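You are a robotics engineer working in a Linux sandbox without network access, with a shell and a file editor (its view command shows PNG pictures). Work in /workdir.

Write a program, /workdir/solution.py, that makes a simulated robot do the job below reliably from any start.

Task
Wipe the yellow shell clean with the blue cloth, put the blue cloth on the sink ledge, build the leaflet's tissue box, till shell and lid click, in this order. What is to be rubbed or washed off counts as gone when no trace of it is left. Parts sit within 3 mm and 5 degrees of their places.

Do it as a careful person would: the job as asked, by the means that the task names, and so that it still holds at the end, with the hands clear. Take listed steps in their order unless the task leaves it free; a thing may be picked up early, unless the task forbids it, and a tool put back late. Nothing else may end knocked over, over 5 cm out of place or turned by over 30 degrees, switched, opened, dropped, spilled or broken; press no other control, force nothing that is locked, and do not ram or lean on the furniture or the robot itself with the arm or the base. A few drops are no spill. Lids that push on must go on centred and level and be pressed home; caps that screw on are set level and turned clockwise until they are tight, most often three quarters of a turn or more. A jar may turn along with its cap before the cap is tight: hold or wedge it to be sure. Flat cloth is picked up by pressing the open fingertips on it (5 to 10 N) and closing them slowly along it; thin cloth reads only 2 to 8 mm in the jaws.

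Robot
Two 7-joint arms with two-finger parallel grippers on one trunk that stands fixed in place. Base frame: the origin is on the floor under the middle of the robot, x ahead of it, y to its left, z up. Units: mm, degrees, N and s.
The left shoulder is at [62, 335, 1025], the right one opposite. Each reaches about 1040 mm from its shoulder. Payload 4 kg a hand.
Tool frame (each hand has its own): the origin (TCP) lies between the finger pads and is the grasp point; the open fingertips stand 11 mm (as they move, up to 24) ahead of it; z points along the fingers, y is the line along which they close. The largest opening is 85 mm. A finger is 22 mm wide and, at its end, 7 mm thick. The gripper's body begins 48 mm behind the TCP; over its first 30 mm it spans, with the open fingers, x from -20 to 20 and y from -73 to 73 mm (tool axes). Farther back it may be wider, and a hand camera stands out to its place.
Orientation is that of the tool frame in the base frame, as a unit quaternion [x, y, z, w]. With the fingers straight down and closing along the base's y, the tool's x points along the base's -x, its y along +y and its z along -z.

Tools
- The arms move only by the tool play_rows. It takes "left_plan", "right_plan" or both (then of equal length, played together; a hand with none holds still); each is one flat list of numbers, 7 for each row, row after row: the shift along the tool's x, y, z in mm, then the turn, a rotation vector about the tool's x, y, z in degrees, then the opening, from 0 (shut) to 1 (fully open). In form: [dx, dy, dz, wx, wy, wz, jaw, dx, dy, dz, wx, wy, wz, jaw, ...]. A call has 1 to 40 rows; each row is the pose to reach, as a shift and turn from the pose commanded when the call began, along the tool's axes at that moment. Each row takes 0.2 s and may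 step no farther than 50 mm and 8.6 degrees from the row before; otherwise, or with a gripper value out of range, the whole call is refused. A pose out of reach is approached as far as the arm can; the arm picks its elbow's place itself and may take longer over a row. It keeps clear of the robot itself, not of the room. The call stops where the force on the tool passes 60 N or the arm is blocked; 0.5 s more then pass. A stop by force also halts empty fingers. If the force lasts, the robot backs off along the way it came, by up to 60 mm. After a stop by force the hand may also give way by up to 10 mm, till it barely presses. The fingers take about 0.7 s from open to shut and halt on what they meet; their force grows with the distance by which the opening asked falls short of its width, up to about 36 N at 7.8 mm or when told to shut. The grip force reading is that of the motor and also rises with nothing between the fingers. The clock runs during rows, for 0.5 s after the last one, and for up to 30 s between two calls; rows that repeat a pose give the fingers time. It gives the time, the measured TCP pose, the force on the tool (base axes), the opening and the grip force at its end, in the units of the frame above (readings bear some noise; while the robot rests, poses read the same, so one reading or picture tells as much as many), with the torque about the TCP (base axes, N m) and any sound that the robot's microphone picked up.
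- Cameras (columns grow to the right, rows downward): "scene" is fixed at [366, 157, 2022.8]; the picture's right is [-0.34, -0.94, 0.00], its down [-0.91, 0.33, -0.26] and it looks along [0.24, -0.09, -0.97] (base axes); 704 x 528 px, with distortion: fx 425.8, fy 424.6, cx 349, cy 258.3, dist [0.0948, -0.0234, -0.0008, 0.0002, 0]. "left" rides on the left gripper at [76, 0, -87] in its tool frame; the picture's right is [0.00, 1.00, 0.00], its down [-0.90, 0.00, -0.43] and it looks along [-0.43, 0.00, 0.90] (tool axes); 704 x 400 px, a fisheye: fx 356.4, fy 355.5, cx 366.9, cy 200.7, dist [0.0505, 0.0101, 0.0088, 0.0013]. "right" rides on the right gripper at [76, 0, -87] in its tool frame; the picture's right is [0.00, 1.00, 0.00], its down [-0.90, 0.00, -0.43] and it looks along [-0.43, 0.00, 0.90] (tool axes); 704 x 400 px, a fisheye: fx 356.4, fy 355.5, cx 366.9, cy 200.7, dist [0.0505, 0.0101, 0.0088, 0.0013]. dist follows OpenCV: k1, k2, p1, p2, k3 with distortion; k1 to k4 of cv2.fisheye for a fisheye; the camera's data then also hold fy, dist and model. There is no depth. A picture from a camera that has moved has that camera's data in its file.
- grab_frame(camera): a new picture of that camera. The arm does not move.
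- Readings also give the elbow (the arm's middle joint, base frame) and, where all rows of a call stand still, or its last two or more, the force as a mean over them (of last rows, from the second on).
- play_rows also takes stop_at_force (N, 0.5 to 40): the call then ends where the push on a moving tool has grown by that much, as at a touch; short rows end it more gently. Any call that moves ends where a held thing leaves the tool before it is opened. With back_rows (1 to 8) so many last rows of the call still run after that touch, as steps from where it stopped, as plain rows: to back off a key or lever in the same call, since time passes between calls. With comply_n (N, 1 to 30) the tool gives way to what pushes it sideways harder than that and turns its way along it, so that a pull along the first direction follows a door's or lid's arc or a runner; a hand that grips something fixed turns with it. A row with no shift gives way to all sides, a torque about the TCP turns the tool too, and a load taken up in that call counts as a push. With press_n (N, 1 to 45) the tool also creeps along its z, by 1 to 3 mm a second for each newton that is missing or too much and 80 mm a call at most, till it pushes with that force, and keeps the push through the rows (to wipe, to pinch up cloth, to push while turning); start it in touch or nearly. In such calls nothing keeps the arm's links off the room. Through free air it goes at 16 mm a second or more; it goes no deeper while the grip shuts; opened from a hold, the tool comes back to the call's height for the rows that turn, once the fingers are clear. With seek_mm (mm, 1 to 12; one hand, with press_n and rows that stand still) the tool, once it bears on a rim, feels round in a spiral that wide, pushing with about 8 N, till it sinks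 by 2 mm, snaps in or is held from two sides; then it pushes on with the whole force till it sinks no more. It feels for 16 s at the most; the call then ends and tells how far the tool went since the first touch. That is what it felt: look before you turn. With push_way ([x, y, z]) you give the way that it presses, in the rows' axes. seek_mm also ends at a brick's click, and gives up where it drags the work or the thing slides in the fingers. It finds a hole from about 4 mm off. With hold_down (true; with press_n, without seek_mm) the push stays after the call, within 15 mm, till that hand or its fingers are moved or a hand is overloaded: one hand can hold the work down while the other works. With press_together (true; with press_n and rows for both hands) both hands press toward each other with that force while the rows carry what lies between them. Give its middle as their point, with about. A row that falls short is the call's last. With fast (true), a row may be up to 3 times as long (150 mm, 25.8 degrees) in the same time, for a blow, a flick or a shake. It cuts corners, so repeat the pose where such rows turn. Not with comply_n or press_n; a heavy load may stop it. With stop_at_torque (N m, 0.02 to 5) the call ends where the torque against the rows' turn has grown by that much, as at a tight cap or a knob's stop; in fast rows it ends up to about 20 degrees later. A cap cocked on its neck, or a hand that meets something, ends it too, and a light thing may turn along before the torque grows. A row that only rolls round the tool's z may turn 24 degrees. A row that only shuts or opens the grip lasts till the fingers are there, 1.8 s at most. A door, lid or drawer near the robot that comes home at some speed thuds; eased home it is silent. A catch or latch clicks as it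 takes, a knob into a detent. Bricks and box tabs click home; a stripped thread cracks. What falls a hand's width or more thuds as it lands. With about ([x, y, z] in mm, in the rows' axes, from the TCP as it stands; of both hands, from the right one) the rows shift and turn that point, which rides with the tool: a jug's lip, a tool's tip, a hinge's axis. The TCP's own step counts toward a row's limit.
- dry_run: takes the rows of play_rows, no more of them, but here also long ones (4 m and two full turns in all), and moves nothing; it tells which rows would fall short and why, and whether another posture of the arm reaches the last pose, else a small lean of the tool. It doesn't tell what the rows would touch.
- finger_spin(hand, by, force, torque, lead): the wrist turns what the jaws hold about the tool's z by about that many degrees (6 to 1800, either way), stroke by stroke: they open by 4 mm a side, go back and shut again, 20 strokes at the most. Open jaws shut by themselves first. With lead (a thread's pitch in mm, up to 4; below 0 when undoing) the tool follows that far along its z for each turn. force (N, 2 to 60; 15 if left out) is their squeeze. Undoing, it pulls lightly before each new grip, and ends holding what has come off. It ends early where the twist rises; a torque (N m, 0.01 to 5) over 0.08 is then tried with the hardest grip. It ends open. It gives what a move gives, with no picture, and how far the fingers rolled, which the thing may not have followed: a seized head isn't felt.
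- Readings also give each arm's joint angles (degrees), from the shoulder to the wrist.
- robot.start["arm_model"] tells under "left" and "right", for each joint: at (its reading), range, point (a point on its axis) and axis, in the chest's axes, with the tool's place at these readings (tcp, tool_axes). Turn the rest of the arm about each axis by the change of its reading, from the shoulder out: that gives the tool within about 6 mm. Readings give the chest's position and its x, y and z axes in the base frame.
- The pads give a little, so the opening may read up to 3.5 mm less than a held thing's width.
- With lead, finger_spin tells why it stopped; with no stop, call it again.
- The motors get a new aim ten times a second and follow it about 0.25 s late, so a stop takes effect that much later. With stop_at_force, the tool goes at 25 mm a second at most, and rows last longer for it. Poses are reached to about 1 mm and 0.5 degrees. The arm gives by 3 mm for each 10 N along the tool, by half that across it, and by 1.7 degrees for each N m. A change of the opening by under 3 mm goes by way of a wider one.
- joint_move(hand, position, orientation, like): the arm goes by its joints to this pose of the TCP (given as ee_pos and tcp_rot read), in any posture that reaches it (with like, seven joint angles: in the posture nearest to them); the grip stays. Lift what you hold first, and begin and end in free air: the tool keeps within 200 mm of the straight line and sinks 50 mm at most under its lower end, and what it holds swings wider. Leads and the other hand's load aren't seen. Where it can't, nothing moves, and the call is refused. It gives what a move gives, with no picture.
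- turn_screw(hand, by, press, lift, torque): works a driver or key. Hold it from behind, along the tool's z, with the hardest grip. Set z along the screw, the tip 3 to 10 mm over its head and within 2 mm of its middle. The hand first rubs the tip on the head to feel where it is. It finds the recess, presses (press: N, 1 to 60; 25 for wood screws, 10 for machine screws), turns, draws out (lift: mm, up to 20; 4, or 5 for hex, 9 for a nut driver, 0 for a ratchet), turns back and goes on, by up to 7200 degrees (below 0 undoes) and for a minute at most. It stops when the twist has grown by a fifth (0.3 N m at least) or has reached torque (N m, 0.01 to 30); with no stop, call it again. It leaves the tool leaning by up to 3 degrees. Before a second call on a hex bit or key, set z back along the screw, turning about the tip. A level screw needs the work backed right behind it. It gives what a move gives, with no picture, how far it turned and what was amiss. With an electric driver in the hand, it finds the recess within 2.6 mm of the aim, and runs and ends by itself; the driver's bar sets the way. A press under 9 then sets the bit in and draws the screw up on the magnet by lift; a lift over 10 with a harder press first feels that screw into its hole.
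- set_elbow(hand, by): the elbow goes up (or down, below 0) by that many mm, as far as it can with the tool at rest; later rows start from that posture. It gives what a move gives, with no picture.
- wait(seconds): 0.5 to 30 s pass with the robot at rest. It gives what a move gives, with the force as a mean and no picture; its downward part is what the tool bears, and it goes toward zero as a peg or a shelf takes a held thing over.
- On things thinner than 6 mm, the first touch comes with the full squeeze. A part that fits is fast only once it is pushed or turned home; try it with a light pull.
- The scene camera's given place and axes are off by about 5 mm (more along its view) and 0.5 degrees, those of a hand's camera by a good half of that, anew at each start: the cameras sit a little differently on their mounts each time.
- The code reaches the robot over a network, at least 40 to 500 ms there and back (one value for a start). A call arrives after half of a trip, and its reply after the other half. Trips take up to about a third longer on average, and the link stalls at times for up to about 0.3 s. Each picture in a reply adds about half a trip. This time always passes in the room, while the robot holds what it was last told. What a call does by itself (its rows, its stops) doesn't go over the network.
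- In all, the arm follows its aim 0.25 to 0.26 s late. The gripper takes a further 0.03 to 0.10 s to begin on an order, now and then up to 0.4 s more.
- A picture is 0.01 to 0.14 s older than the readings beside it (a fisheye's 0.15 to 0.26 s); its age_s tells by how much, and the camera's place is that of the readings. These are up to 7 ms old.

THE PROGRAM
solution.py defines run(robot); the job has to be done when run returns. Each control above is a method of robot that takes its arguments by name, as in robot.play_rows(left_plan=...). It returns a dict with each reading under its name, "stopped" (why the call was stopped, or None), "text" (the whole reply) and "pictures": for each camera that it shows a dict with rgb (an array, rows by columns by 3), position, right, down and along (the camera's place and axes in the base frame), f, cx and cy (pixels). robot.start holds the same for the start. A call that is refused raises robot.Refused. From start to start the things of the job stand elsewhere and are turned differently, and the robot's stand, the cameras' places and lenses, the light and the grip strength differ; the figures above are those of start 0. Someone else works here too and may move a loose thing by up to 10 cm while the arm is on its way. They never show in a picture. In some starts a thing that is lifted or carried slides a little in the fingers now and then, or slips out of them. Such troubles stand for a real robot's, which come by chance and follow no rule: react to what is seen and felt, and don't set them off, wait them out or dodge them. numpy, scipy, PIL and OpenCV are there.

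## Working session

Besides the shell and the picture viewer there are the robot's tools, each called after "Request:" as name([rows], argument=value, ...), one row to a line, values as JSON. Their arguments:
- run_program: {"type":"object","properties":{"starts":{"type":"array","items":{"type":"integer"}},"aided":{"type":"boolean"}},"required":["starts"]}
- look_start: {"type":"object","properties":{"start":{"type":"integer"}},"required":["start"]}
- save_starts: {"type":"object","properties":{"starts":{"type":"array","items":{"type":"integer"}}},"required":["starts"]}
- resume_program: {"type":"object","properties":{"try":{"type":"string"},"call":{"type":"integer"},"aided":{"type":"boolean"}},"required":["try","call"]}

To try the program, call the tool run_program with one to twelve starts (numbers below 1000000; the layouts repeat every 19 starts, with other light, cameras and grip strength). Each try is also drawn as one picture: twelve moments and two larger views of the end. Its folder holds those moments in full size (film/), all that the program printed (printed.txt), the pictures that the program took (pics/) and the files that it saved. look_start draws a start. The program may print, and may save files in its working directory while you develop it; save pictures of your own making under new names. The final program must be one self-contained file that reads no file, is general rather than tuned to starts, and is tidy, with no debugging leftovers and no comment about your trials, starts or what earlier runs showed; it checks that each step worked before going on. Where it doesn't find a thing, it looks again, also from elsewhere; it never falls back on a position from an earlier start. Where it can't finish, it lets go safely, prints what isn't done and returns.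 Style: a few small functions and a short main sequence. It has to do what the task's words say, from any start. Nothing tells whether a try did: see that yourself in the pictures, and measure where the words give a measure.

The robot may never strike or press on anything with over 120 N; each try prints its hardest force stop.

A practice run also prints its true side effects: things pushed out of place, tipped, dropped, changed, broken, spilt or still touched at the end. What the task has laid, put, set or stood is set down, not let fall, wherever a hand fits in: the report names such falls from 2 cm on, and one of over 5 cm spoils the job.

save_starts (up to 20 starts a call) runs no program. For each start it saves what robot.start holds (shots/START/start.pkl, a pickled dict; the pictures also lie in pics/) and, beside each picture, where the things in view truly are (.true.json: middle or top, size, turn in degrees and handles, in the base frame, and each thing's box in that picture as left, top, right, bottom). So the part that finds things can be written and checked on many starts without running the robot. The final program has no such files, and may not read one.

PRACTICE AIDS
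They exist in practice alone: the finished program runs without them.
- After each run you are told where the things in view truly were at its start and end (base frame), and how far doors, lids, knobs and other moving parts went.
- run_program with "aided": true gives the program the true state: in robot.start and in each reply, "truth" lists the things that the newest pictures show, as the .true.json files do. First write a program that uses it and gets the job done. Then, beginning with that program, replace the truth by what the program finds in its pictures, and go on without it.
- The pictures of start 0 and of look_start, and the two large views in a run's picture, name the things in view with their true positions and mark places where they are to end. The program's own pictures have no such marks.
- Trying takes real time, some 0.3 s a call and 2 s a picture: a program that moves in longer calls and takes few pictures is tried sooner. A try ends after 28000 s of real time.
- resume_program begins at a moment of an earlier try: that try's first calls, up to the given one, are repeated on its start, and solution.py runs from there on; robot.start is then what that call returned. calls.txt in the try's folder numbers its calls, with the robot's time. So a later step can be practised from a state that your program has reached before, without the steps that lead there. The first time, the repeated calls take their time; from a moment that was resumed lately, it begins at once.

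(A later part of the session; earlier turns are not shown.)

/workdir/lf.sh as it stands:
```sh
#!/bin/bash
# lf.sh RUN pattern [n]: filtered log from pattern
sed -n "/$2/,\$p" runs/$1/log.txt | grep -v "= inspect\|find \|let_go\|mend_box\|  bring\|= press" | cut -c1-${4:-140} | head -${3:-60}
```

```bash
cd /workdir; cat dev/harness.py dev/drop4.py dev/dB.py dev/nowipe.py; grep -h "DROP\|LANDED\|RESULT" runs/030_start*/log.txt | cut -c1-200 | head -100
```

```text
# ================= development harness
import pickle, time, traceback, functools
np.set_printoptions(suppress=True, linewidth=200, precision=1)
NAMES={'green box base':BASE,'slim tissue pack':PACK,'steel press frame':FRAME,'yellow shell':SHELL,'green divider':DIVIDER,'toothpick pot':POT,'quilted lid':LID}
class H: held=None; q=None; t=0; n=0; T={}; depth=0; views=[]; log=None; bench=None; w0=time.time(); heard=[]
def P(*a): print('%6.1f #%d %s'%(H.t,H.n,' '*H.depth),*a,file=H.log,flush=True)
def tp(x):
    p=NAMES[x['name']]; return shift(*x['centre'][:2],x['centre'][2]-p.size[2]/2 if x['tilt']>0 else x['foot_top_z'][0])@turn(z=x['yaw']+90*(p is DIVIDER))
def truth(part):
    for n,p in NAMES.items():
        if p is part and n in H.T: return H.T[n]
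def err(part,T):
    if part.tipping is not None and T is not None and truth(part.twin): x=truth(part.twin); return 'derr %s %s tilt %.1f/%d'%((T@np.r_[0,0,part.size[2]/2,1])[:3]-x['centre'],brief(T),tilt_of(T),x['tilt'])
    x=truth(part)
    if x is None or T is None: return 'at %s'%brief(T)
    D=inv(tp(x))@T; sym=360 if part.sign is not None else 180
    return 'err %s yaw %.1f tilt %.1f/%d'%(D[:3,3],0 if part is POT else (yaw_of(D)+sym/2)%sym-sym/2,tilt_of(T),x['tilt'])
def brief(a):
    if isinstance(a,(Part,)): return a.name.split()[-1]+'_'*(a.tipping is not None)
    if isinstance(a,Arm): return a.side[0].upper()
    if isinstance(a,np.ndarray) and a.shape==(4,4): return '(%.0f,%.0f,%.0f|%.0f)'%(*a[:3,3],yaw_of(a) if a[2,2]>0 else yaw_of(a@DOWN))
    if isinstance(a,np.ndarray): return 'arr%d'%len(a)
    if isinstance(a,(tuple,list)): return '['+' '.join(map(brief,a))+']' if len(a)<4 and not any(isinstance(v,View) for v in a) else '..'
    if isinstance(a,(float,np.floating)): return '%.1f'%a
    return '' if callable(a) or a is None else str(a)[:30]
class Spy:
    def __init__(s,r): s.r=r; s.start=r.start; s.Refused=r.Refused; s.take(r.start)
    def take(s,d):
        H.t=d.get('time_s',H.t)
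        for x in d.get('truth',[]):
            o=H.T.get(x['name']); p=NAMES.get(x['name'])
            if o and p and H.bench:
                A=min(H.bench.arms,key=lambda a:norm(np.subtract(d.get(a.side+'_ee_pos',a.pose[:3,3]),x['centre'])))
                if A.load and A.load is not CLOTH and A.load.name==p.name and p is H.held and A.side+'_tcp_rot' in d:
                    T=shift(*d[A.side+'_ee_pos']); T[:3,:3]=Rotation.from_quat(d[A.side+'_tcp_rot']).as_matrix(); q=(inv(T)@np.r_[x['centre'],1])[:3]
                    if H.q is not None and norm(q-H.q)>2.5: P('   ~SLID',brief(p),q-H.q,'tilt',x['tilt'],'tcp',brief(T),'w',d[A.side+'_grip_width'])
                    H.q=q
                elif norm(np.subtract(x['centre'],o['centre']))>(12 if p is H.held else 2.5) or abs(x['tilt']-o['tilt'])>5:
                    P('   ~MOVED',brief(p),o['centre'],'->',x['centre'],'yaw',o['yaw'],x['yaw'],'tilt',x['tilt'],'tcp',np.round(d.get(A.side+'_ee_pos',[])))
            H.T[x['name']]=x
        for l in d.get('text','').splitlines():
            if l.startswith('heard'): P('   ~',l[:80])
        st=d.get('stopped')
        if st and 'as much as was asked' not in st: P('   ~stop',st[:110])
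    def __getattr__(s,k):
        def f(**kw):
            d=getattr(s.r,k)(**kw); H.n+=1; s.take(d); return d
        return f
def wrap(cls,name,after=None,before=True):
    f=getattr(cls,name)
    def g(self,*a,**k):
        if before: P(name,*map(brief,a)); H.depth+=1
        try: r=f(self,*a,**k)
        except (Setback,GiveUp) as e:
            if not getattr(e,'told',0): P('!!',type(e).__name__,name,e,'w',[float(a.read('grip_width')) for a in H.bench.arms]); e.told=1
            raise
        finally: H.depth-=before
        if after:
            m=after(self,r,*a)
            if m: P(' =',name,m)
        return r
    setattr(cls,name,g)
def _look(arm,v,*a):
    v.n=H.n; H.views.append(dict(n=H.n,side=arm.side,tool=v.tool,opening=float(arm.read('grip_width')),mount=arm.camera.mount,white=arm.camera.white,truth=dict(H.T),
        poses={p.name+'_'*(p.tipping is not None):T for p,T in H.bench.poses.items()}))
_ag=agreement
def agreement(part,views,pose):
    r=_ag(part,views,pose); H.heard=(H.heard+[round(float(r),2)])[-3:]; return r
def rel(part):
    x,b=truth(part),truth(BASE)
    if x and b: D=inv(tp(b)@part.seat)@tp(x); return 'true off seat %s yaw %.0f tilt %d'%(D[:3,3],(yaw_of(D)+90)%180-90,x['tilt'])
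    return ''
def _init(b,r,*a): H.bench=b
wrap(Bench,'__init__',_init,False); wrap(Arm,'look',_look,False)
wrap(Bench,'spot',lambda b,r,s,*a:(lambda p:'%s %s %s ag %s'%(brief(p),r if not b.built else r*1,err(p,b.poses.get(p)) if r else '',[H.heard[-1]]))(s[-1] if s[-1] in b.poses else s[0]),False)
wrap(Bench,'calibrate',lambda b,r,arm:'%s ag %s'%(err(SHELL,b.poses[SHELL]),H.heard))
wrap(Bench,'locate',lambda b,r,arm,p,h:'%s %s ag %s'%(brief(p),err(p,r),H.heard[-2:]),False)
wrap(Bench,'inspect',lambda b,r,arm:'%s %s ag %s'%(brief(arm),err(BASE,b.poses[BASE]),H.heard[-1]),False)
wrap(Bench,'check_hold',lambda b,r,arm:'%s ag %s'%(err(arm.load,arm.pose@arm.held),H.heard[-1]),False)
wrap(Bench,'grasp',lambda b,r,arm,p,*a:setattr(H,'held',p) or setattr(H,'q',(inv(arm.pose)@np.r_[truth(p)['centre'],1])[:3] if truth(p) else None) or '%s w %.1f lean %.0f'%(brief(arm),arm.read('grip_width'),tilt_of(arm.pose@DOWN)),False)
wrap(Bench,'seated',lambda b,r,p:'%s ag %s %s'%(r,H.heard[-1],rel(p)),False)
wrap(Bench,'insert',lambda b,r,arm,p:rel(p) or 'ok',False)
wrap(Bench,'height_of',lambda b,r,*a:brief(r),False)
wrap(Bench,'marks',lambda b,r:'spin %.0f n %d %s'%(yaw_of(r[0]),len(r[1]),(r[1].min(0)[::2],r[1].max(0)[::2]) if len(r[1]) else ''),False)
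wrap(Bench,'find_cloth',lambda b,r,*a:'%s true %s'%(brief(r),H.T.get('blue cloth',{}).get('centre')),False)
wrap(Bench,'take_cloth',lambda b,r:'w %.1f'%b.right.read('grip_width'),False)
wrap(Arm,'press',lambda arm,r,f:'%d z %.1f F %s'%(f,arm.pose[2,3],arm.read('wrist_force')),False)
wrap(Arm,'feel',lambda arm,r,g,*a:r and 'touch %s short %.1f F %s'%(brief(arm.pose),distance(arm.pose,g),arm.read('wrist_force')),False)
for n in ('find','bring','present','rub','lay_cloth','place_base','fit_in','move_aside','let_go','hand_over','stage','mend_box'): wrap(Bench,n)
_run=run
def run(robot):
    H.log=open('log.txt','w')
    try: _run(Spy(robot))
    except Exception: P(traceback.format_exc()); print(traceback.format_exc()[-600:])
    finally:
        for p in PARTS[1:]: P('END',brief(p),rel(p))
        P('wall',time.time()-H.w0,'cpu',time.process_time()); pickle.dump(H.views,open('views.pkl','wb'))

# ---- injector 4: one drop of each part near its seat; a part that cannot be recovered is skipped
H.rng=None; H.drop={}; H.n0=0
_play=Arm.play
def play(self,rows,**o):
    p=self.load; b=H.bench
    if H.rng is None:
        H.rng=np.random.default_rng(int(self.robot.start['pictures']['left']['rgb'].sum())+SEED); H.drop={q:max(H.rng.uniform(*r),1.5) for q,r in DROP.items()}
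    if p in H.drop and b.built and not o:
        rows=np.array(rows,float); seat=b.poses[BASE]@p.seat
        d=[norm((self.pose@nudge(r[:6])@self.held-seat)[:2,3]) for r in rows]
        if min(d)<H.drop[p]:
            k=int(np.argmax(np.array(d)<H.drop[p])); want=H.drop.pop(p)
            if k:
                f=(d[k-1]-want)/(d[k-1]-d[k]); rows[k,:6]=rows[k-1,:6]+f*(rows[k,:6]-rows[k-1,:6])
            _play(self,rows[:k+1]); P('DROP',brief(p),'at %.0f'%want,brief(self.pose))
            self.reading=self.robot.play_rows(**{self.side+'_plan':[0,0,0,0,0,0,min((self.read('grip_width')+14)/85,1)]*2+[0,0,-20,0,0,0,1]})
            self.load=None; self.opening=85; self.take_reply(self.reading)
            self.take_reply(self.robot.wait(seconds=1)); self.robot.grab_frame(camera='scene'); x=truth(p); P('LANDED',brief(p),x['centre'],'tilt',x['tilt'],rel(p))
            raise Setback('it slipped out of the fingers',shift(*self.pose[:2,3],COUNTER))
    return _play(self,rows,**o)
Arm.play=play
_persist=Bench.persist
def persist(b,p,step,*a):
    def limited():
        if b.built and H.n-H.n0>330: raise GiveUp('too long')
        return step()
    return _persist(b,p,limited,*a)
Bench.persist=persist
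def build(b):
    b.persist(BASE,b.place_base); b.built.append(BASE)
    for p in PARTS[1:]:
        H.n0=H.n
        try: b.add(p); P('RESULT',brief(p),'ok',H.n-H.n0,rel(p))
        except GiveUp as e:
            P('RESULT',brief(p),'FAILED',e,H.n-H.n0,rel(p)); print('FAILED',p.name,e); b.let_go()
            if p in (PACK,SHELL): raise
            b.poses.pop(p,None); b.poses.pop(p.twin,None); b.poses[p]=b.homes[p]
Bench.build=build
for n in ('slide_box',): wrap(Bench,n)
SEED=1; DROP={PACK:(-10,90),FRAME:(-10,90),SHELL:(-10,100),DIVIDER:(-10,130),POT:(-10,110),LID:(-10,100)}
Bench.wipe_shell=Bench.cloth_to_ledge=lambda self:None
 167.7 #85   DROP pack at 49 (557,80,933|-15)
 170.7 #88   LANDED pack [566.0, 107.0, 884.0] tilt 20 true off seat [21.2 73.   2. ] yaw 1 tilt 20
 237.5 #138  RESULT pack ok 82 true off seat [-0.7 -0.7  0. ] yaw 0 tilt 0
 284.9 #168   DROP frame at 78 (519,109,953|11)
 287.8 #171   LANDED frame [505.0, 111.0, 858.0] tilt 0 true off seat [-39.9  72.8 -58. ] yaw 2 tilt 0
 482.6 #300  RESULT frame ok 162 true off seat [ 1.3 -0.5  0. ] yaw 0 tilt 0
 535.5 #331   DROP shell at 58 (536,-18,1011|14)
 538.5 #334   LANDED shell [569.0, -152.0, 889.0] tilt 180 true off seat [  19.  -185.1   -6. ] yaw 1 tilt 180
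 985.6 #657  RESULT shell FAILED too long 357 true off seat [-95.2 142.7  -6. ] yaw 2 tilt 180
 237.3 #109   DROP pack at 75 (634,67,935|-56)
 240.5 #112   LANDED pack [651.0, 65.0, 893.0] tilt 14 true off seat [-69.7  49.6  11. ] yaw 56 tilt 14
 335.4 #167  RESULT pack ok 83 true off seat [0.2 1.1 0. ] yaw 0 tilt 0
 379.2 #191   DROP frame at 75 (579,86,954|-65)
 383.0 #194   LANDED frame [524.0, 72.0, 858.0] tilt 0 true off seat [-43.6 -74.9 -58. ] yaw 2 tilt 0
 599.6 #326  RESULT frame ok 159 true off seat [0.5 0.1 0. ] yaw 0 tilt 0
 652.3 #356   DROP shell at 82 (618,-84,1030|59)
 655.7 #359   LANDED shell [638.0, -174.0, 886.0] tilt 90 true off seat [141.2  98.9  -9. ] yaw -36 tilt 90
 698.5 #384  RESULT shell FAILED the yellow shell is not to be seen 58 true off seat [141.2  98.9  -9. ] yaw -36 tilt 90
 193.2 #92   DROP pack at 86 (517,103,935|-52)
 196.9 #95   LANDED pack [541.0, 136.0, 876.0] tilt 0 true off seat [ 88.8 -87.9  -6. ] yaw 3 tilt 0
 261.4 #140  RESULT pack ok 66 true off seat [-0.7 -0.8  0. ] yaw 0 tilt 0
 299.3 #162   DROP frame at 29 (473,55,952|-64)
 302.9 #165   LANDED frame [473.0, 57.0, 916.0] tilt 0 true off seat [30.1 -1.8  0. ] yaw 12 tilt 0
 576.8 #336  RESULT frame ok 196 true off seat [-1.4  0.4  0. ] yaw 0 tilt 0
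 615.4 #356   DROP shell at 96 (445,-42,1012|30)
 618.5 #359   LANDED shell [499.0, -225.0, 889.0] tilt 180 true off seat [-272.4   46.1   -6. ] yaw 82 tilt 180
1238.0 #778  RESULT shell FAILED too long 442 true off seat [-199.6   31.7   -6. ] yaw -73 tilt 180
 271.5 #129   DROP pack at 88 (649,136,996|-45)
 275.4 #132   LANDED pack [700.0, 131.0, 881.0] tilt 4 true off seat [-64.7 103.   -1. ] yaw 3 tilt 4
 336.2 #171  RESULT pack ok 68 true off seat [0.3 0.  0. ] yaw 1 tilt 0
 381.6 #197   DROP frame at 65 (600,132,953|-47)
 385.3 #200   LANDED frame [612.0, 189.0, 862.0] tilt 159 true off seat [-123.7   16.   -54.5] yaw 68 tilt 159
 497.2 #258  RESULT frame FAILED the place of the steel frame is out of reach 87 true off seat [-123.7   16.   -54.5] yaw 68 tilt 159
 543.2 #281   DROP shell at 52 (610,-8,992|77)
 546.4 #284   LANDED shell [703.0, -26.0, 886.0] tilt 90 true off seat [ 68. 107.  -9.] yaw -27 tilt 90
 589.5 #309  RESULT shell FAILED the yellow shell is not to be seen 51 true off seat [ 68. 107.  -9.] yaw -27 tilt 90
 180.6 #80   DROP pack at 65 (571,40,930|59)
 183.9 #83   LANDED pack [570.0, 41.0, 894.0] tilt 0 true off seat [60.8 28.3 12. ] yaw 6 tilt 0
 268.8 #133  RESULT pack ok 77 true off seat [-2.3  0.7  0. ] yaw -1 tilt 0
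 327.7 #164   DROP frame at 14 (553,-11,954|54)
 331.1 #167   LANDED frame [551.0, -14.0, 916.0] tilt 0 true off seat [ 5.5 10.4  0. ] yaw 1 tilt 0
 486.1 #259  RESULT frame ok 126 true off seat [-0.3 -0.3  0. ] yaw 0 tilt 0
 539.4 #289   DROP shell at 69 (570,-75,1006|18)
 543.1 #292   LANDED shell [573.0, -191.0, 886.0] tilt 90 true off seat [-145.9 -113.7   -9. ] yaw -28 tilt 90
 588.0 #317  RESULT shell FAILED the yellow shell is not to be seen 58 true off seat [-145.9 -113.7   -9. ] yaw -28 tilt 90
 196.6 #93   DROP pack at 25 (592,73,934|-33)
 199.9 #96   LANDED pack [597.0, 65.0, 885.0] tilt 2 true off seat [16.2 -1.4  3. ] yaw -2 tilt 2
 282.4 #156  RESULT pack ok 83 true off seat [ 0.7 -0.   0. ] yaw 0 tilt 0
 317.9 #176   DROP frame at 78 (575,123,955|-23)
 321.5 #179   LANDED frame [584.0, 173.0, 860.0] tilt 172 true off seat [101.8 -68.6 -56.5] yaw 18 tilt 172
 713.6 #413  RESULT frame ok 257 true off seat [-0.7  0.   0. ] yaw 0 tilt 0
 768.0 #444   DROP shell at 93 (545,-12,1012|24)
 771.1 #447   LANDED shell [575.0, -58.0, 924.0] tilt 90 true off seat [-78.5 101.1  29. ] yaw 84 tilt 90
 808.7 #472  RESULT shell FAILED the yellow shell is not to be seen 59 true off seat [-78.5 101.1  29. ] yaw 84 tilt 90
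 212.3 #109   DROP pack at 83 (724,174,939|-81)
 216.0 #112   LANDED pack [798.0, 191.0, 878.0] tilt 90 true off seat [  86.3 -116.    -4. ] yaw 24 tilt 90
 610.6 #325  RESULT pack FAILED the tissue pack could not be handled 240 true off seat [  87.3 -119.    -4. ] yaw 24 tilt 90
 187.0 #74   DROP pack at 2 (635,157,936|-37)
 191.3 #77   LANDED pack [635.0, 156.0, 882.0] tilt 0 true off seat [ 0.5 -0.   0. ] yaw -1 tilt 0
 275.3 #125  RESULT pack ok 69 true off seat [-0.9  0.1  0. ] yaw 0 tilt 0
 317.5 #145   DROP frame at 9 (633,166,954|-35)
 321.1 #148   LANDED frame [628.0, 161.0, 916.0] tilt 0 true off seat [8.5 1.1 0. ] yaw 2 tilt 0
 482.4 #235  RESULT frame ok 110 true off seat [-0.9  0.1  0. ] yaw 0 tilt 0
 523.9 #256   DROP shell at 93 (599,79,1007|-56)
 527.5 #259   LANDED shell [570.0, 96.0, 889.0] tilt 0 true off seat [-9.1 88.  -6. ] yaw -2 tilt 0
 692.5 #341  RESULT shell ok 106 true off seat [-0.  0.  0.] yaw 0 tilt 0
 741.5 #367   DROP divider at 45 (561,247,1042|41)
 745.7 #370   LANDED divider [563.0, 214.0, 930.0] tilt 69 true off seat [ -0.6 -17.2  39. ] yaw 36 tilt 69
 801.1 #396  RESULT divider FAILED the green divider is not to be seen 55 true off seat [ -0.6 -17.2  39. ] yaw 36 tilt 69
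 854.8 #420   DROP pot at 2 (557,217,1054|-38)
 859.0 #423   LANDED pot [528.0, 41.0, 867.0] tilt 90 true off seat [-85.4 157.2 -36. ] yaw 17 tilt 90
1446.4 #751  RESULT pot FAILED too long 355 true off seat [-88. 159.  -6.] yaw 67 tilt 0
1499.2 #774   DROP lid at 22 (632,176,982|-31)
1503.0 #777   LANDED lid [632.0, 174.0, 937.0] tilt 6 true off seat [ 15.  -11.6   2. ] yaw 11 tilt 6
1710.9 #884  RESULT lid ok 133 true off seat [ 0.  -0.5  0. ] yaw 0 tilt 0
 301.2 #149   DROP pack at 36 (542,16,985|17)
 305.3 #152   LANDED pack [498.0, 138.0, 880.0] tilt 174 true off seat [ 53.4 106.2  -2. ] yaw -17 tilt 174
 763.2 #407  RESULT pack FAILED the tissue pack could not be handled 295 true off seat [-0.9  0.1  0. ] yaw 0 tilt 180
```

```bash
cd /workdir; ./lf.sh 030_start16 "place_base" 150 130
```

```text
 111.8 #49  place_base
 149.5 #56    = locate base err [ 0.3 -0.9  1.1] yaw 0.1 tilt 0.0/0 ag [0.85, 0.92]
 149.5 #56  fit_in pack 0
 171.7 #68    = locate pack err [-0.  -0.6  0.4] yaw 0.4 tilt 0.0/0 ag [0.94, 0.88]
 179.7 #72    = grasp L w 57.0 lean 0
 187.0 #74   DROP pack at 2 (635,157,936|-37)
 189.3 #75      ~SLID pack [ 0.5  1.3 61.7] tilt 0 tcp (635,157,956|-38) w 85.2
 191.3 #77   LANDED pack [635.0, 156.0, 882.0] tilt 0 true off seat [ 0.5 -0.   0. ] yaw -1 tilt 0
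 191.3 #77   !! Setback insert it slipped out of the fingers w [85.2, 85.2]
 201.5 #83    = spot pack 1 err [ 0.9 -0.1  0.9] yaw -0.0 tilt 0.0/0 ag [0.9]
 201.5 #83  fit_in pack 1
 225.2 #95    = locate pack err [ 0.3 -0.3  1.8] yaw 0.1 tilt 0.0/0 ag [0.91, 0.92]
 249.1 #108    = grasp L w 56.7 lean 0
 254.2 #112    = check_hold err [ 0.8 -0.5  0.6] yaw -0.1 tilt 0.3/0 ag 0.87
 262.8 #116    = feel touch (636,156,896|-38) short 3.7 F [ 0.4 -0.4  0.2]
 262.8 #116    = insert true off seat [-0.9  0.1  0. ] yaw 0 tilt 0
 275.3 #125    = seated True ag 0.96 true off seat [-0.9  0.1  0. ] yaw 0 tilt 0
 275.3 #125  RESULT pack ok 69 true off seat [-0.9  0.1  0. ] yaw 0 tilt 0
 275.3 #125  fit_in frame 0
 299.1 #137    = locate frame err [-0.5 -0.7  0.6] yaw 0.2 tilt 0.0/0 ag [0.93, 0.8]
 310.3 #143    = grasp L w 55.7 lean 0
 317.5 #145   DROP frame at 9 (633,166,954|-35)
 319.2 #146      ~SLID frame [-0.9  6.8 54.5] tilt 0 tcp (633,166,974|-35) w 85.3
 321.1 #148   LANDED frame [628.0, 161.0, 916.0] tilt 0 true off seat [8.5 1.1 0. ] yaw 2 tilt 0
 321.1 #148   !! Setback insert it slipped out of the fingers w [85.3, 85.2]
 331.0 #154    = spot frame 1 err [ 0.2  0.4 -0.3] yaw 0.4 tilt 0.0/0 ag [0.92]
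 331.0 #154  fit_in frame 1
 331.0 #154    stage frame (635,156,908|142)
 344.7 #160       = locate frame err [0.  0.1 1.9] yaw 0.3 tilt 0.0/0 ag [0.8, 0.75]
 366.2 #172       = grasp L w 2.8 lean 0
 374.0 #176       = check_hold err [ 0.5 -0.3  2.2] yaw 0.2 tilt 0.7/0 ag 0.69
 380.9 #178       = feel touch (430,-87,880|-0) short 13.3 F [-0.2  0.2  0. ]
 396.0 #187     = seated True ag 0.8 true off seat [-0.9  0.1  0. ] yaw -1 tilt 0
 419.6 #199    = locate frame err [ 0.4 -0.3  2.7] yaw 0.1 tilt 0.0/0 ag [0.89, 0.65]
 437.7 #209    = grasp L w 56.1 lean 0
 445.8 #213    = check_hold err [-0.2  0.3  2.1] yaw -0.6 tilt 0.2/0 ag 0.76
 453.7 #217    = feel touch (636,156,928|-38) short 4.5 F [-1.1  0.3  0.4]
 453.7 #217    = insert true off seat [-0.9  0.1  0. ] yaw 0 tilt 0
 482.4 #235    = seated True ag 0.8 true off seat [-0.9  0.1  0. ] yaw 0 tilt 0
 482.4 #235  RESULT frame ok 110 true off seat [-0.9  0.1  0. ] yaw 0 tilt 0
 482.4 #235  fit_in shell 0
 504.7 #247    = locate shell err [-0.2 -0.6  0.9] yaw 0.7 tilt 0.0/0 ag [0.83, 0.81]
 518.5 #254    = grasp L w 72.0 lean 0
 523.9 #256   DROP shell at 93 (599,79,1007|-56)
 525.6 #257      ~SLID shell [-29.9  15.5 120.1] tilt 0 tcp (599,80,1027|-56) w 84.8
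 527.5 #259   LANDED shell [570.0, 96.0, 889.0] tilt 0 true off seat [-9.1 88.  -6. ] yaw -2 tilt 0
 527.5 #259   !! Setback insert it slipped out of the fingers w [84.8, 85.2]
 527.5 #259   = seated False ag 0.81 true off seat [-9.1 88.  -6. ] yaw -2 tilt 0
 537.2 #265    = spot shell 1 err [0.3 0.2 0.2] yaw -0.3 tilt 0.0/0 ag [0.87]
 537.2 #265  fit_in shell 1
 548.4 #271     = seated True ag 0.83 true off seat [-0.3 -0.7  0. ] yaw -1 tilt 0
 548.4 #271   stage shell (617,171,856|142) 
 567.6 #278      = locate shell err [ 0.2 -0.2  0.2] yaw -0.5 tilt 0.0/0 ag [0.92, 0.81]
 597.6 #294      = grasp R w 2.7 lean 1
 604.3 #296        ~SLID shell [-0.4  0.   2.7] tilt 0 tcp (546,-40,944|45) w 2.7
 606.0 #298      = check_hold err [0.5 0.  2.8] yaw -0.3 tilt 0.2/0 ag 0.49
 611.1 #300      = feel touch (546,-40,913|45) short 14.8 F [ 0.1 -0.5 -0.9]
 642.7 #316    = locate shell err [-0.8 -0.3  0.5] yaw 0.4 tilt 0.0/0 ag [0.86, 0.8]
 661.9 #326    = grasp L w 72.0 lean 0
 669.6 #330    = check_hold err [0.7 0.  1.1] yaw 0.5 tilt 0.5/0 ag 0.86
 687.9 #338      ~ heard: snap
 687.9 #338    = feel touch (617,171,912|-38) short 4.1 F [ 0.8 -1.2 -1.3]
 687.9 #338    = insert true off seat [-0.  0.  0.] yaw 0 tilt 0
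 692.5 #341    = seated True ag 0.86 true off seat [-0.  0.  0.] yaw 0 tilt 0
 692.5 #341  RESULT shell ok 106 true off seat [-0.  0.  0.] yaw 0 tilt 0
 692.5 #341  fit_in divider 0
 714.6 #353    = locate divider err [-0.6  0.   0.8] yaw 0.4 tilt 0.0/0 ag [0.87, 0.81]
 735.9 #365    = grasp L w 2.8 lean 0
 741.5 #367   DROP divider at 45 (561,247,1042|41)
 743.8 #368      ~SLID divider [-21.3  26.1  88.6] tilt 69 tcp (561,247,1062|42) w 84.8
 745.7 #370   LANDED divider [563.0, 214.0, 930.0] tilt 69 true off seat [ -0.6 -17.2  39. ] yaw 36 tilt 69
 745.7 #370   !! Setback insert it slipped out of the fingers w [84.8, 85.6]
 745.7 #370   = seated False ag 0.81 true off seat [ -0.6 -17.2  39. ] yaw 36 tilt 69
 755.6 #376    = spot divider 0  ag [0.45]
 768.8 #382    = spot divider 0  ag [0.37]
 801.1 #396    = spot divider 0  ag [0.6]
 801.1 #396  RESULT divider FAILED the green divider is not to be seen 55 true off seat [ -0.6 -17.2  39. ] yaw 36 tilt 69
 801.1 #396  fit_in pot 0
 832.1 #408    = locate pot err [-0.2 -0.   1.4] yaw 0.0 tilt 0.0/0 ag [0.76, 0.86]
 850.1 #418    = grasp L w 34.5 lean 0
 854.8 #420   DROP pot at 2 (557,217,1054|-38)
 857.0 #421      ~MOVED divider [563.0, 214.0, 930.0] -> [560.0, 216.0, 928.0] yaw -2.0 -4.0 tilt 71 tcp [ 557.  217. 1074.]
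 857.0 #421      ~SLID pot [ 85.2 157.5 161.5] tilt 90 tcp (557,217,1074|-38) w 85.4
 857.0 #421      ~ heard: thud
 859.0 #423   LANDED pot [528.0, 41.0, 867.0] tilt 90 true off seat [-85.4 157.2 -36. ] yaw 17 tilt 90
 859.0 #423   !! Setback insert it slipped out of the fingers w [85.4, 85.6]
 867.7 #429   = seated False ag 0.32 true off seat [-85.4 157.2 -36. ] yaw 17 tilt 90
 878.8 #435    = spot pot_ 1 derr [ 0.2 -0.8  1.2] (528,40,851|69) tilt 0.0/90 ag [0.93]
 878.8 #435  fit_in pot 1
 878.8 #435   hand_over pot (558,218,856|142)
 902.9 #442     = locate pot_ derr [ 0.7 -0.1  1.1] (528,42,851|68) tilt 3.7/90 ag [0.57, 0.83]
 932.4 #458     = grasp R w 33.5 lean 4
 934.5 #459       ~MOVED pot [529.0, 41.0, 867.0] -> [529.0, 41.0, 895.0] yaw 159.0 159.0 tilt 90 tcp [525.  29. 906.]
 938.1 #460       ~MOVED pot [529.0, 41.0, 895.0] -> [606.0, -10.0, 1035.0] yaw 159.0 -140.0 tilt 46 tcp [ 606.  -27. 1034.]
 939.8 #462     = check_hold derr [-0.4 -0.5  0.5] (606,0,1023|90) tilt 44.5/46 ag 0.69
 958.3 #470     = grasp L w 34.0 lean 46
 975.4 #477    = check_hold err [ 0.8  0.  -0. ] yaw 0.0 tilt 0.4/1 ag 0.84
 980.4 #479      ~MOVED divider [560.0, 216.0, 927.0] -> [561.0, 214.0, 890.0] yaw -4.0 7.0 tilt 99 tcp [ 556.  219. 1016.]
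 980.4 #479    = feel touch (556,219,1016|-38) short 60.2 F [ 0.  -0.1  1.7]
 983.6 #482    = check_hold err [-0.  -0.4  1.1] yaw 0.0 tilt 0.1/0 ag 0.83
 986.1 #483    = feel touch (556,218,1016|-38) short 60.3 F [-0.5 -0.4  1.6]
 989.3 #486    = check_hold err [0.1 0.4 0.3] yaw 0.0 tilt 0.2/0 ag 0.8
 991.9 #487    = feel touch (557,218,1016|-38) short 60.4 F [0.2 0.2 1.1]
 995.0 #490    = check_hold err [ 0.8 -0.5  0.1] yaw 0.0 tilt 0.2/0 ag 0.84
 997.5 #491    = feel touch (556,218,1016|-38) short 60.3 F [0.6 0.3 1.8]
1000.7 #494    = check_hold err [0.9 0.2 0.1] yaw 0.0 tilt 0.2/0 ag 0.8
1003.1 #495    = feel touch (556,219,1016|-38) short 60.2 F [0.9 0.2 0.9]
1006.4 #498    = check_hold err [ 0.4 -0.4  0.1] yaw 0.0 tilt 0.1/0 ag 0.79
1008.9 #499    = feel touch (556,218,1016|-38) short 60.2 F [ 0.  -0.7  0.6]
1012.0 #502    = check_hold err [ 0.4 -0.5  0.5] yaw 0.0 tilt 0.1/0 ag 0.79
1014.7 #503    = feel touch (557,218,1016|-38) short 60.1 F [-0.2 -0.4  1.7]
1017.7 #506    = check_hold err [ 0.7 -0.   0.4] yaw 0.0 tilt 0.1/0 ag 0.78
1020.3 #507    = feel touch (556,217,1016|-38) short 59.9 F [-0.6  0.3  0.8]
1023.3 #510    = check_hold err [0.  0.1 0.6] yaw 0.0 tilt 0.1/0 ag 0.81
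1026.0 #511    = feel touch (556,218,1016|-38) short 60.1 F [0.4 0.3 0.2]
1029.1 #514    = check_hold err [0.4 0.2 0.4] yaw 0.0 tilt 0.1/0 ag 0.78
1029.1 #514   !! Setback insert it would not go in w [34.0, 84.6]
1035.4 #517    = check_hold err [-0.2 -0.3  0.5] yaw 0.0 tilt 0.1/0 ag 0.82
1042.4 #519    = feel touch (529,42,940|-111) short 11.2 F [ 0.4 -0.1  0.3]
1047.5 #522   = seated False ag 0.82 true off seat [-86. 158.  -6.] yaw 68 tilt 0
1057.7 #528    = spot pot 1 err [-0.5 -0.7  0.8] yaw 0.0 tilt 0.0/0 ag [0.31]
1057.7 #528  fit_in pot 2
1085.0 #540    = locate pot err [ 0.4 -0.4  1.1] yaw 0.0 tilt 0.0/0 ag [0.75, 0.89]
1101.8 #549    = grasp L w 34.2 lean 0
1109.2 #553    = check_hold err [ 0.7 -0.4  0.3] yaw 0.0 tilt 0.3/0 ag 0.78
1113.9 #555    = feel touch (558,217,1017|-38) short 59.9 F [-0.8  0.3  1.3]
1117.0 #558    = check_hold err [-0.2  0.4 -0. ] yaw 0.0 tilt 0.3/0 ag 0.72
1119.5 #559    = feel touch (558,216,1017|-38) short 59.9 F [-0.7  0.3  0.8]
1122.6 #562    = check_hold err [ 0.2  0.6 -0.8] yaw 0.0 tilt 0.3/0 ag 0.73
1125.1 #563    = feel touch (558,217,1017|-38) short 58.8 F [ 0.  -0.1  1.3]
1128.2 #566    = check_hold err [ 0.6 -0.1  0.3] yaw 0.0 tilt 0.2/1 ag 0.76
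1130.8 #567    = feel touch (558,217,1017|-38) short 59.7 F [-0.6 -0.7  1.7]
1133.8 #570    = check_hold err [0.6 0.4 0.7] yaw 0.0 tilt 0.2/1 ag 0.76
1136.5 #571    = feel touch (558,217,1017|-38) short 60.1 F [-0.2  0.1  2. ]
1139.6 #574    = check_hold err [ 0.8 -0.   0.4] yaw 0.0 tilt 0.2/1 ag 0.73
1142.2 #575    = feel touch (557,217,1017|-38) short 59.8 F [ 1.  -0.5  1. ]
1145.3 #578    = check_hold err [0.6 0.2 0.1] yaw 0.0 tilt 0.1/0 ag 0.76
1147.8 #579    = feel touch (558,216,1017|-38) short 59.6 F [-0.6  0.8  1.3]
1151.0 #582    = check_hold err [ 0.5 -0.3  1.1] yaw 0.0 tilt 0.1/0 ag 0.76
1153.5 #583    = feel touch (558,217,1017|-38) short 59.9 F [-0.5  0.   1.4]
1156.5 #586    = check_hold err [ 0.7  0.2 -0. ] yaw 0.0 tilt 0.1/0 ag 0.73
1159.1 #587    = feel touch (557,217,1017|-38) short 60.1 F [ 0.1 -0.1  0.4]
1162.3 #590    = check_hold err [ 0.7 -0.2  0. ] yaw 0.0 tilt 0.1/0 ag 0.72
1162.3 #590   !! Setback insert it would not go in w [34.2, 84.6]
1168.4 #593    = check_hold err [1.1 0.3 0.1] yaw 0.0 tilt 0.1/0 ag 0.84
1175.4 #595    = feel touch (528,40,941|-101) short 11.0 F [-0.5 -0.4 -0.1]
1179.8 #598   = seated False ag 0.84 true off seat [-86. 158.  -6.] yaw 68 tilt 0
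1190.2 #604    = spot pot 1 err [-1.3 -0.6  0.4] yaw 0.0 tilt 0.0/0 ag [0.34]
1190.2 #604  fit_in pot 3
1218.4 #616    = locate pot err [0.9 0.2 0.7] yaw 0.0 tilt 0.0/0 ag [0.68, 0.88]
```

```bash
cd /workdir; ./lf.sh 030_start120 "DROP frame" 30 150; echo; ./lf.sh 030_start11 "DROP shell" 45 150
```

```text
 381.6 #197   DROP frame at 65 (600,132,953|-47)
 383.6 #198      ~MOVED pack [597.0, 66.0, 882.0] -> [594.0, 65.0, 882.0] yaw 91.0 92.0 tilt 0 tcp [600. 132. 973.]
 383.6 #198      ~SLID frame [-32.4 -48.4 108.7] tilt 159 tcp (600,132,973|-47) w 84.8
 383.6 #198      ~MOVED divider [665.0, 213.0, 894.0] -> [669.0, 213.0, 894.0] yaw -90.0 -90.0 tilt 0 tcp [600. 132. 973.]
 385.3 #200   LANDED frame [612.0, 189.0, 862.0] tilt 159 true off seat [-123.7   16.   -54.5] yaw 68 tilt 159
 385.3 #200   !! Setback insert it slipped out of the fingers w [84.8, 85.1]
 393.0 #206    = spot frame 1 err [ 0.2  1.9 14.1] yaw -0.1 tilt 20.2/159 ag [0.96]
 393.0 #206  fit_in frame 1
 403.2 #212     = seated True ag 0.94 true off seat [ 0.3 -2.   0. ] yaw 2 tilt 0
 403.2 #212   stage frame (596,65,908|-90) 
 416.4 #218      = locate frame err [ 0.6  2.  13.8] yaw -0.1 tilt 21.1/159 ag [0.92, 0.57]
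 424.8 #223     !! Setback grasp the grasp missed w [0.2, 85.1]
 443.1 #233    = spot shell 1 err [ 0.3  0.1 -0.3] yaw 0.4 tilt 0.0/0 ag [0.84]
 453.9 #239    = spot pot 1 err [-1.7  0.1  0.5] yaw 0.0 tilt 0.0/0 ag [0.35]
 473.2 #246    = spot frame 1 err [ 0.4  2.  14.4] yaw -0.2 tilt 20.7/159 ag [0.94]
 473.2 #246  fit_in frame 2
 483.9 #252     = seated True ag 0.95 true off seat [ 0.3 -2.   0. ] yaw 2 tilt 0
 483.9 #252   stage frame (596,65,908|-90) 
 497.2 #258      = locate frame err [ 0.2  2.2 13.5] yaw -0.1 tilt 21.2/159 ag [0.92, 0.84]
 497.2 #258     hand_over frame (747,42,850|180)
 497.2 #258      !! GiveUp hand_over the place of the steel frame is out of reach w [85.3, 85.1]
 497.2 #258  RESULT frame FAILED the place of the steel frame is out of reach 87 true off seat [-123.7   16.   -54.5] yaw 68 tilt 159
 497.2 #258  fit_in shell 0
 525.1 #271    = locate shell err [0.1 0.4 0.9] yaw 0.4 tilt 0.0/0 ag [0.79, 0.81]
 538.4 #279    = grasp R w 71.9 lean 0
 543.2 #281   DROP shell at 52 (610,-8,992|77)
 544.8 #282      ~SLID shell [  5.   92.6 108.4] tilt 89 tcp (611,-8,1013|77) w 84.8
 544.8 #282      ~MOVED pack [594.0, 65.0, 882.0] -> [590.0, 65.0, 882.0] yaw 92.0 91.0 tilt 0 tcp [ 611.   -8. 1013.]
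 546.4 #284   LANDED shell [703.0, -26.0, 886.0] tilt 90 true off seat [ 68. 107.  -9.] yaw -27 tilt 90
 546.4 #284   !! Setback insert it slipped out of the fingers w [85.3, 85.4]

 535.5 #331   DROP shell at 58 (536,-18,1011|14)
 536.9 #332      ~SLID shell [  0.3 138.1 125.8] tilt 180 tcp (536,-19,1031|14) w 84.8
 536.9 #332      ~MOVED pot [566.0, -182.0, 897.0] -> [533.0, -244.0, 867.0] yaw 179.0 12.0 tilt 90 tcp [ 536.  -19. 1031.]
 538.5 #333      ~MOVED pot [533.0, -244.0, 867.0] -> [481.0, -255.0, 867.0] yaw 12.0 -169.0 tilt 90 tcp [ 536.  -19. 1031.]
 538.5 #334   LANDED shell [569.0, -152.0, 889.0] tilt 180 true off seat [  19.  -185.1   -6. ] yaw 1 tilt 180
 538.5 #334   !! Setback insert it slipped out of the fingers w [85.1, 84.8]
 538.5 #334   = seated False ag 0.76 true off seat [  19.  -185.1   -6. ] yaw 1 tilt 180
 545.8 #340    = spot shell 1 err [-0.2  0.7  0.7] yaw -0.5 tilt 0.0/180 ag [0.76]
 545.8 #340  fit_in shell 1
 555.2 #346     = seated True ag 0.76 true off seat [1.2 0.5 0. ] yaw -1 tilt 0
 555.2 #346   stage shell (564,34,856|-4) 
 574.0 #353      = locate shell err [0.1 0.4 0.3] yaw -0.7 tilt 0.0/180 ag [0.86, 0.86]
 591.6 #365      = grasp L w 2.8 lean 0
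 598.1 #367        ~SLID shell [ 0.2 -0.5  2.8] tilt 180 tcp (473,222,944|-0) w 2.8
 599.5 #369      = check_hold err [-0.1 -0.1  0.7] yaw -0.1 tilt 0.1/180 ag 0.62
 603.5 #371      = feel touch (472,223,914|0) short 12.9 F [-0.4  0.3 -0.1]
 625.0 #386    = locate shell err [-0.8 -0.3  0.6] yaw 0.0 tilt 0.0/180 ag [0.88, 0.9]
 635.5 #393    = grasp L w 71.7 lean 0
 641.5 #397    = check_hold err [0.6 0.4 0.7] yaw -0.2 tilt 0.1/180 ag 0.86
 656.0 #405    = feel touch (563,33,911|-4) short 3.7 F [0.7 0.1 1.2]
 671.3 #418    = check_hold err [-0.7  0.3  0.7] yaw 0.2 tilt 0.8/179 ag 0.54
 675.9 #421    = feel touch (564,33,911|-4) short 3.9 F [ 0.4 -0.6  0.1]
 691.1 #434    = check_hold err [ 0.8 -0.1  0.6] yaw 0.1 tilt 0.5/180 ag 0.51
 693.6 #436    = feel touch (561,33,922|-4) short 15.2 F [ 1.4  0.3 -0.9]
 695.9 #439    = check_hold err [ 1.  -0.2  1. ] yaw 0.1 tilt 0.2/180 ag 0.35
 700.0 #442    = feel touch (562,35,921|-4) short 14.0 F [ 0.   1.  -0.4]
 702.3 #445    = check_hold err [-0.2 -0.   0.7] yaw 0.1 tilt 0.2/180 ag 0.52
 706.1 #448    = feel touch (563,32,922|-4) short 15.4 F [ 0.9 -0.4  0.4]
 708.4 #451    = check_hold err [0.1 0.5 0.4] yaw 0.1 tilt 0.2/180 ag 0.47
 716.6 #457    = feel touch (565,34,922|-4) short 15.2 F [-0.7  0.   0.5]
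 718.9 #460    = check_hold err [1.1 0.  0.3] yaw -0.1 tilt 0.3/180 ag 0.53
 727.2 #466    = feel touch (560,33,922|-4) short 15.1 F [-0.8 -0.2 -0.2]
 729.5 #469    = check_hold err [ 1.9 -0.   1. ] yaw 0.2 tilt 0.3/180 ag 0.47
 740.3 #477    = feel touch (561,36,921|-4) short 14.4 F [-1.   0.1 -0.5]
 742.7 #480    = check_hold err [ 1.8 -0.6  0.2] yaw 0.2 tilt 0.2/180 ag 0.39
 746.7 #483    = feel touch (561,31,922|-4) short 15.3 F [0.  0.3 0.5]
 749.0 #486    = check_hold err [ 1.8  0.7 -0.3] yaw -0.2 tilt 0.7/180 ag 0.53
 749.0 #486   !! Setback insert it would not go in w [71.7, 84.9]
 753.8 #489    = check_hold err [ 0.4 -0.2  0.9] yaw -0.6 tilt 0.8/179 ag 0.89
 757.7 #491    = feel touch (469,188,904|0) short 12.3 F [-1.   0.2  0.3]
 761.1 #494   = seated False ag 0.89 true off seat [-102.4  145.2   -6. ] yaw 4 tilt 180
 771.7 #501    = spot pot_ 1 derr [ 0.6 -0.2  2. ] (482,-255,852|-78) tilt 0.0/90 ag [0.85]
 791.1 #508    = spot shell 1 err [-0.9  0.6  0.2] yaw -0.1 tilt 0.0/180 ag [0.9]
 791.1 #508  fit_in shell 2
 800.8 #514     = seated True ag 0.83 true off seat [-0.6 -1.7  0. ] yaw 0 tilt 0
```

```bash
cd /workdir; cat dev/slips.py | head -60; ls runs | sed 's/_start.*//' | uniq -c | tr '\n' ' '; ls runs/029_start112; grep -h "slipped" runs/02[49]_start*/printed.txt | sort | uniq -c
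```

```text
import glob,re,sys,collections
C=collections.Counter()
for f in sorted(glob.glob('/workdir/runs/*/log.txt')):
    run=f.split('/')[-2]
    if run[:3]<sys.argv[1]: continue
    L=open(f).read().splitlines()
    for i,l in enumerate(L):
        if 'slipped' in l and '!!' in l and not any('LANDED' in x or 'FLIPPED' in x for x in L[i-2:i]):
            g=next((x for x in L[i::-1] if '= grasp' in x or 'take_cloth' in x),'')
            loc=next((x for x in L[i::-1] if '= locate' in x),'')
            if ' w 0.0' in g: continue
            part='cloth' if 'cloth' in g else loc.split('locate')[1].split()[0]
            ctx=next((x for x in L[i::-1] if re.search('fit_in|bring|present',x)),'')
            ctx=re.search('fit_in|bring|present',ctx).group(0)
            nxt=next((x for x in L[i:] if '= spot '+part.strip('_') in x or 'seated True' in x),'')
            C[part]+=1
            print(run,part,ctx,'dt %.0f'%(float(l.split()[0])-float(g.split()[0])),'|',re.sub(r'\s+',' ',nxt.split('=')[-1])[:75], 'GIVEUP' if any('GiveUp' in x for x in L[i:]) else '')
print(C)
      1 002       1 003       3 004       1 005       2 006       1 007       1 008       8 009      10 010       1 011       1 012       4 013       8 014      12 015       6 016       4 017       4 018       3 019       4 020      12 021       4 022       3 023      12 024       1 025       4 026       6 027       4 028      12 029       9 030 calls.txt
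film
film.png
log.txt
pics
printed.txt
solution.py
views.pkl
      1 green divider: it slipped out of the fingers; trying again
      2 quilted lid: it slipped out of the fingers; trying again
      5 steel frame: it slipped out of the fingers; trying again
      3 tissue pack: it slipped out of the fingers; trying again
      3 yellow shell: it slipped out of the fingers; trying again
```

```bash
cd /workdir; grep -l "slipped" runs/*/log.txt | while read f; do if ! grep -q "DROP" $f; then echo "== $f"; grep -B3 -A4 "slipped" $f | grep -v "let_go\|find \|seated\|inspect\|check_hold" | cut -c1-150; fi; done 2>/dev/null | head -120
```

```text
== runs/014_start9/log.txt
 405.4 #214    = grasp L w 56.6 lean 0
 409.8 #216      ~ heard: thud
 409.8 #216      ~stop stopped in row 12 (left hand): the held thing left the tool; the commanded pose is now the measured one
 409.8 #216   !! Setback insert it slipped out of the fingers
 420.2 #225    = spot pack True err [-0.3  0.5  0.1] yaw 0.4 tilt 0.0/0 ag 0.96
 420.2 #225  fit_in pack
--
 675.0 #411    = grasp L w 55.8 lean 0
 678.9 #413      ~ heard: thud
 678.9 #413      ~stop stopped in row 9 (left hand): the held thing left the tool; the commanded pose is now the measured one
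 678.9 #413   !! Setback insert it slipped out of the fingers
 689.5 #422    = spot frame True err [ 0.6 -0.9  0.5] yaw 0.4 tilt 0.0/0 ag 0.91
 689.5 #422  fit_in frame
--
 754.6 #465    = feel touch (497,26,928|15) short 6.7 F [ 0.3  0.1 -0.4]
 757.0 #468    = in_hand err [-0.7 -0.3  0.9] yaw 0.2 tilt 0.1/0 change [ 0. -0. -0.] ag 0.81
 760.2 #470      ~stop stopped in row 4 (left hand): the held thing left the tool; the commanded pose is now the measured one
 760.2 #470   !! Setback insert it slipped out of the fingers
 772.1 #479    = spot frame True err [-0.2 -0.3 -0.3] yaw 0.5 tilt 0.0/0 ag 0.88
 772.1 #479  fit_in frame
== runs/015_start20/log.txt
 618.1 #389    = grasp R w 34.0 lean 0
 621.9 #391      ~SLID pot [  2.6  55.4 126.3] tilt 2 tcp (616,-244,1062|8) w 0.0
 621.9 #391      ~stop stopped in row 8 (right hand): the held thing left the tool; the commanded pose is now the measured one
 621.9 #391   !! Setback insert it slipped out of the fingers
 631.6 #400    = spot pot True err [ 0.1 -0.1  1.3] yaw 0.0 tilt 0.0/0 ag 0.8
 631.6 #400  fit_in pot
== runs/015_start30/log.txt
 226.2 #121      ~SLID frame [   6.7 -113.9  126.3] tilt 0 tcp (506,152,993|21) w 0.0
 226.2 #121      ~ heard: thud
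 226.2 #121      ~stop stopped in row 17 (left hand): the held thing left the tool; the commanded pose is now the measured one
 226.2 #121   !! Setback insert it slipped out of the fingers
 238.0 #130    = spot frame False  ag 0.43
 247.4 #136    = spot frame True err [ 0.2 -0.1 -0.3] yaw 0.3 tilt 0.0/0 ag 0.85
--
 586.5 #341    = grasp L w 34.2 lean 1
 591.4 #343      ~SLID pot [ 10.  101.2 155.7] tilt 90 tcp (564,-8,1061|-40) w 0.0
 591.4 #343      ~stop stopped in row 13 (left hand): the held thing left the tool; the commanded pose is now the measured one
 591.4 #343   !! Setback insert it slipped out of the fingers
 607.0 #353    = spot pot False  ag 0.42
 615.9 #359    = spot pot False  ag 0.29
== runs/021_start36/log.txt
 551.1 #302      ~SLID frame [-37.  -20.  118.6] tilt 1 tcp (533,268,995|45) w 0.1
 551.1 #302      ~MOVED divider [565.0, 263.0, 894.0] -> [584.0, 265.0, 894.0] yaw -90.0 -90.0 tilt 4 tcp [533. 268. 995.]
 551.1 #302      ~stop stopped in row 11 (left hand): the held thing left the tool; the commanded pose is now the measured one
 551.1 #302   !! Setback insert it slipped out of the fingers w [0.1, 84.9]
 561.5 #311    = spot frame 1 err [-0.1 -0.  -0.7] yaw 0.1 tilt 0.0/1 ag [0.95]
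--
 767.5 #442    = locate divider err [-0.  -1.8  0.1] yaw 0.5 tilt 3.3/3 ag [0.85, 0.85]
 789.7 #458    = grasp L w 2.7 lean 3
 791.5 #459      ~SLID divider [ 1.5 -1.  40.4] tilt 0 tcp (584,266,972|0) w 0.1
 791.5 #459   !! Setback fit_in it slipped out of the fingers w [0.1, 85.2]
 802.4 #468    = spot divider 0  ag [0.79]
== runs/021_start38/log.txt
 662.5 #327       ~SLID shell [ -4.5  10.3 125.6] tilt 0 tcp (693,-210,1031|-90) w 0.1
 662.5 #327       ~ heard: thud
 662.5 #327       ~stop stopped in row 12 (right hand): the held thing left the tool; the commanded pose is now the measured one
 662.5 #327    !! Setback bring it slipped out of the fingers w [85.3, 0.1]
 676.1 #336    = spot shell 1 err [ 0.  -0.8  0.6] yaw 0.3 tilt 0.0/0 ag [0.89]
--
 982.8 #506      ~SLID lid [ 0.2 -0.7  9.1] tilt 0 tcp (630,-16,960|1) w 0.0
 982.8 #506      ~ heard: snap
 982.8 #506      ~stop stopped in row 4 (left hand): the held thing left the tool; the commanded pose is now the measured one
 982.8 #506   !! Setback insert it slipped out of the fingers w [0.0, 85.3]
 991.6 #510  END pack true off seat [0.3 1.  0. ] yaw 0 tilt 0
== runs/022_start34/log.txt
 770.2 #416    = grasp L w 2.8 lean 0
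 772.5 #417      ~SLID divider [ 0.5  0.9 40.8] tilt 0 tcp (465,264,980|0) w 0.0
 772.5 #417      ~stop stopped in row 6 (left hand): the held thing left the tool; the commanded pose is now the measured one
 772.5 #417   !! Setback fit_in it slipped out of the fingers w [0.0, 85.0]
 782.6 #426    = spot divider 1 err [-0.2  0.2 -0.2] yaw 0.1 tilt 0.0/0 ag [0.82]
== runs/026_start107/log.txt
 312.2 #154    = grasp L w 55.8 lean 0
 317.7 #156      ~SLID frame [ -1.6   4.2 107.3] tilt 13 tcp (411,398,996|45) w 0.0
 317.7 #156      ~stop stopped in row 11 (left hand): the held thing left the tool; the commanded pose is now the measured one
 317.7 #156   !! Setback insert it slipped out of the fingers w [0.0, 85.3]
 329.9 #165    = spot frame 1 err [-2.1  1.2 -0.1] yaw -0.2 tilt 13.0/13 ag [0.96]
--
 770.2 #416    = grasp L w 56.1 lean 13
 775.1 #418      ~SLID frame [-10.7  -2.1 121.1] tilt 11 tcp (413,293,995|2) w 0.0
 775.1 #418      ~stop stopped in row 12 (left hand): the held thing left the tool; the commanded pose is now the measured one
 775.1 #418   !! Setback insert it slipped out of the fingers w [0.0, 85.3]
 786.6 #427    = spot frame 1 err [-0.4 -2.  -0.6] yaw -0.1 tilt 10.5/11 ag [0.95]
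== runs/027_start11/log.txt
 238.4 #133      ~SLID frame [  -5.7 -115.7  125.2] tilt 0 tcp (517,112,992|13) w 0.0
 238.4 #133      ~ heard: thud
 238.4 #133      ~stop stopped in row 18 (left hand): the held thing left the tool; the commanded pose is now the measured one
 238.4 #133   !! Setback insert it slipped out of the fingers w [0.0, 84.9]
 248.4 #142    = spot frame 1 err [-0.  -0.4 -1. ] yaw 0.1 tilt 0.0/0 ag [0.88]
--
 368.8 #226      ~SLID shell [-79.9  49.1 127.3] tilt 0 tcp (510,-64,1032|31) w 0.1
 368.8 #226      ~ heard: thud
 368.8 #226      ~stop stopped in row 12 (right hand): the held thing left the tool; the commanded pose is now the measured one
 368.8 #226   !! Setback insert it slipped out of the fingers w [85.1, 0.1]
 378.7 #235    = spot shell 1 err [-0.2  0.   0.1] yaw -0.4 tilt 0.0/0 ag [0.85]
--
 480.6 #303      ~MOVED divider [465.0, 363.0, 894.0] -> [462.0, 361.0, 894.0] yaw -90.0 -90.0 tilt 4 tcp [ 517.  357. 1000.]
 480.6 #303      ~SLID lid [ 25.4  63.9 119.4] tilt 180 tcp (517,357,1000|63) w 0.0
 480.6 #303      ~stop stopped in row 9 (left hand): the held thing left the tool; the commanded pose is now the measured one
 480.6 #303   !! Setback insert it slipped out of the fingers w [0.0, 84.9]
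 491.2 #312    = spot lid 1 err [-0.9 -0.3 -4.9] yaw 0.3 tilt 0.0/180 ag [0.9]
== runs/028_start10/log.txt
1072.3 #516     = feel touch (630,137,867|-30) short 8.2 F [ 0.4 -0.8  1.4]
1076.3 #519   FLIPPED 178
1076.3 #519   !! Setback fit_in it slipped out of the fingers w [84.6, 85.1]
1085.3 #525    = spot lid 1 err [ 0.2 -0.3 -5.2] yaw -0.4 tilt 0.0/178 ag [0.95]
== runs/028_start12/log.txt
 373.9 #201     = feel touch (626,26,880|45) short 27.6 F [-0.2  0.7 -0.5]
 376.9 #204   FLIPPED 180
 376.9 #204   !! Setback fit_in it slipped out of the fingers w [85.1, 85.3]
 390.8 #211    = spot frame 1 err [ 0.  -0.2 15.4] yaw 0.2 tilt 0.0/180 ag [0.91]
--
 869.4 #495     = feel touch (533,-36,866|-121) short 7.2 F [-1.1 -0.1  1.4]
 872.4 #498   FLIPPED 180
 872.4 #498   !! Setback fit_in it slipped out of the fingers w [85.2, 85.3]
 885.5 #505    = spot lid 1 err [-0.   0.1 -4.3] yaw -0.4 tilt 0.0/180 ag [0.97]
== runs/028_start15/log.txt
 243.0 #133    = grasp L w 56.2 lean 0
 245.6 #134      ~SLID frame [ 0.7 -0.8 27.1] tilt 0 tcp (410,389,918|90) w 0.0
```

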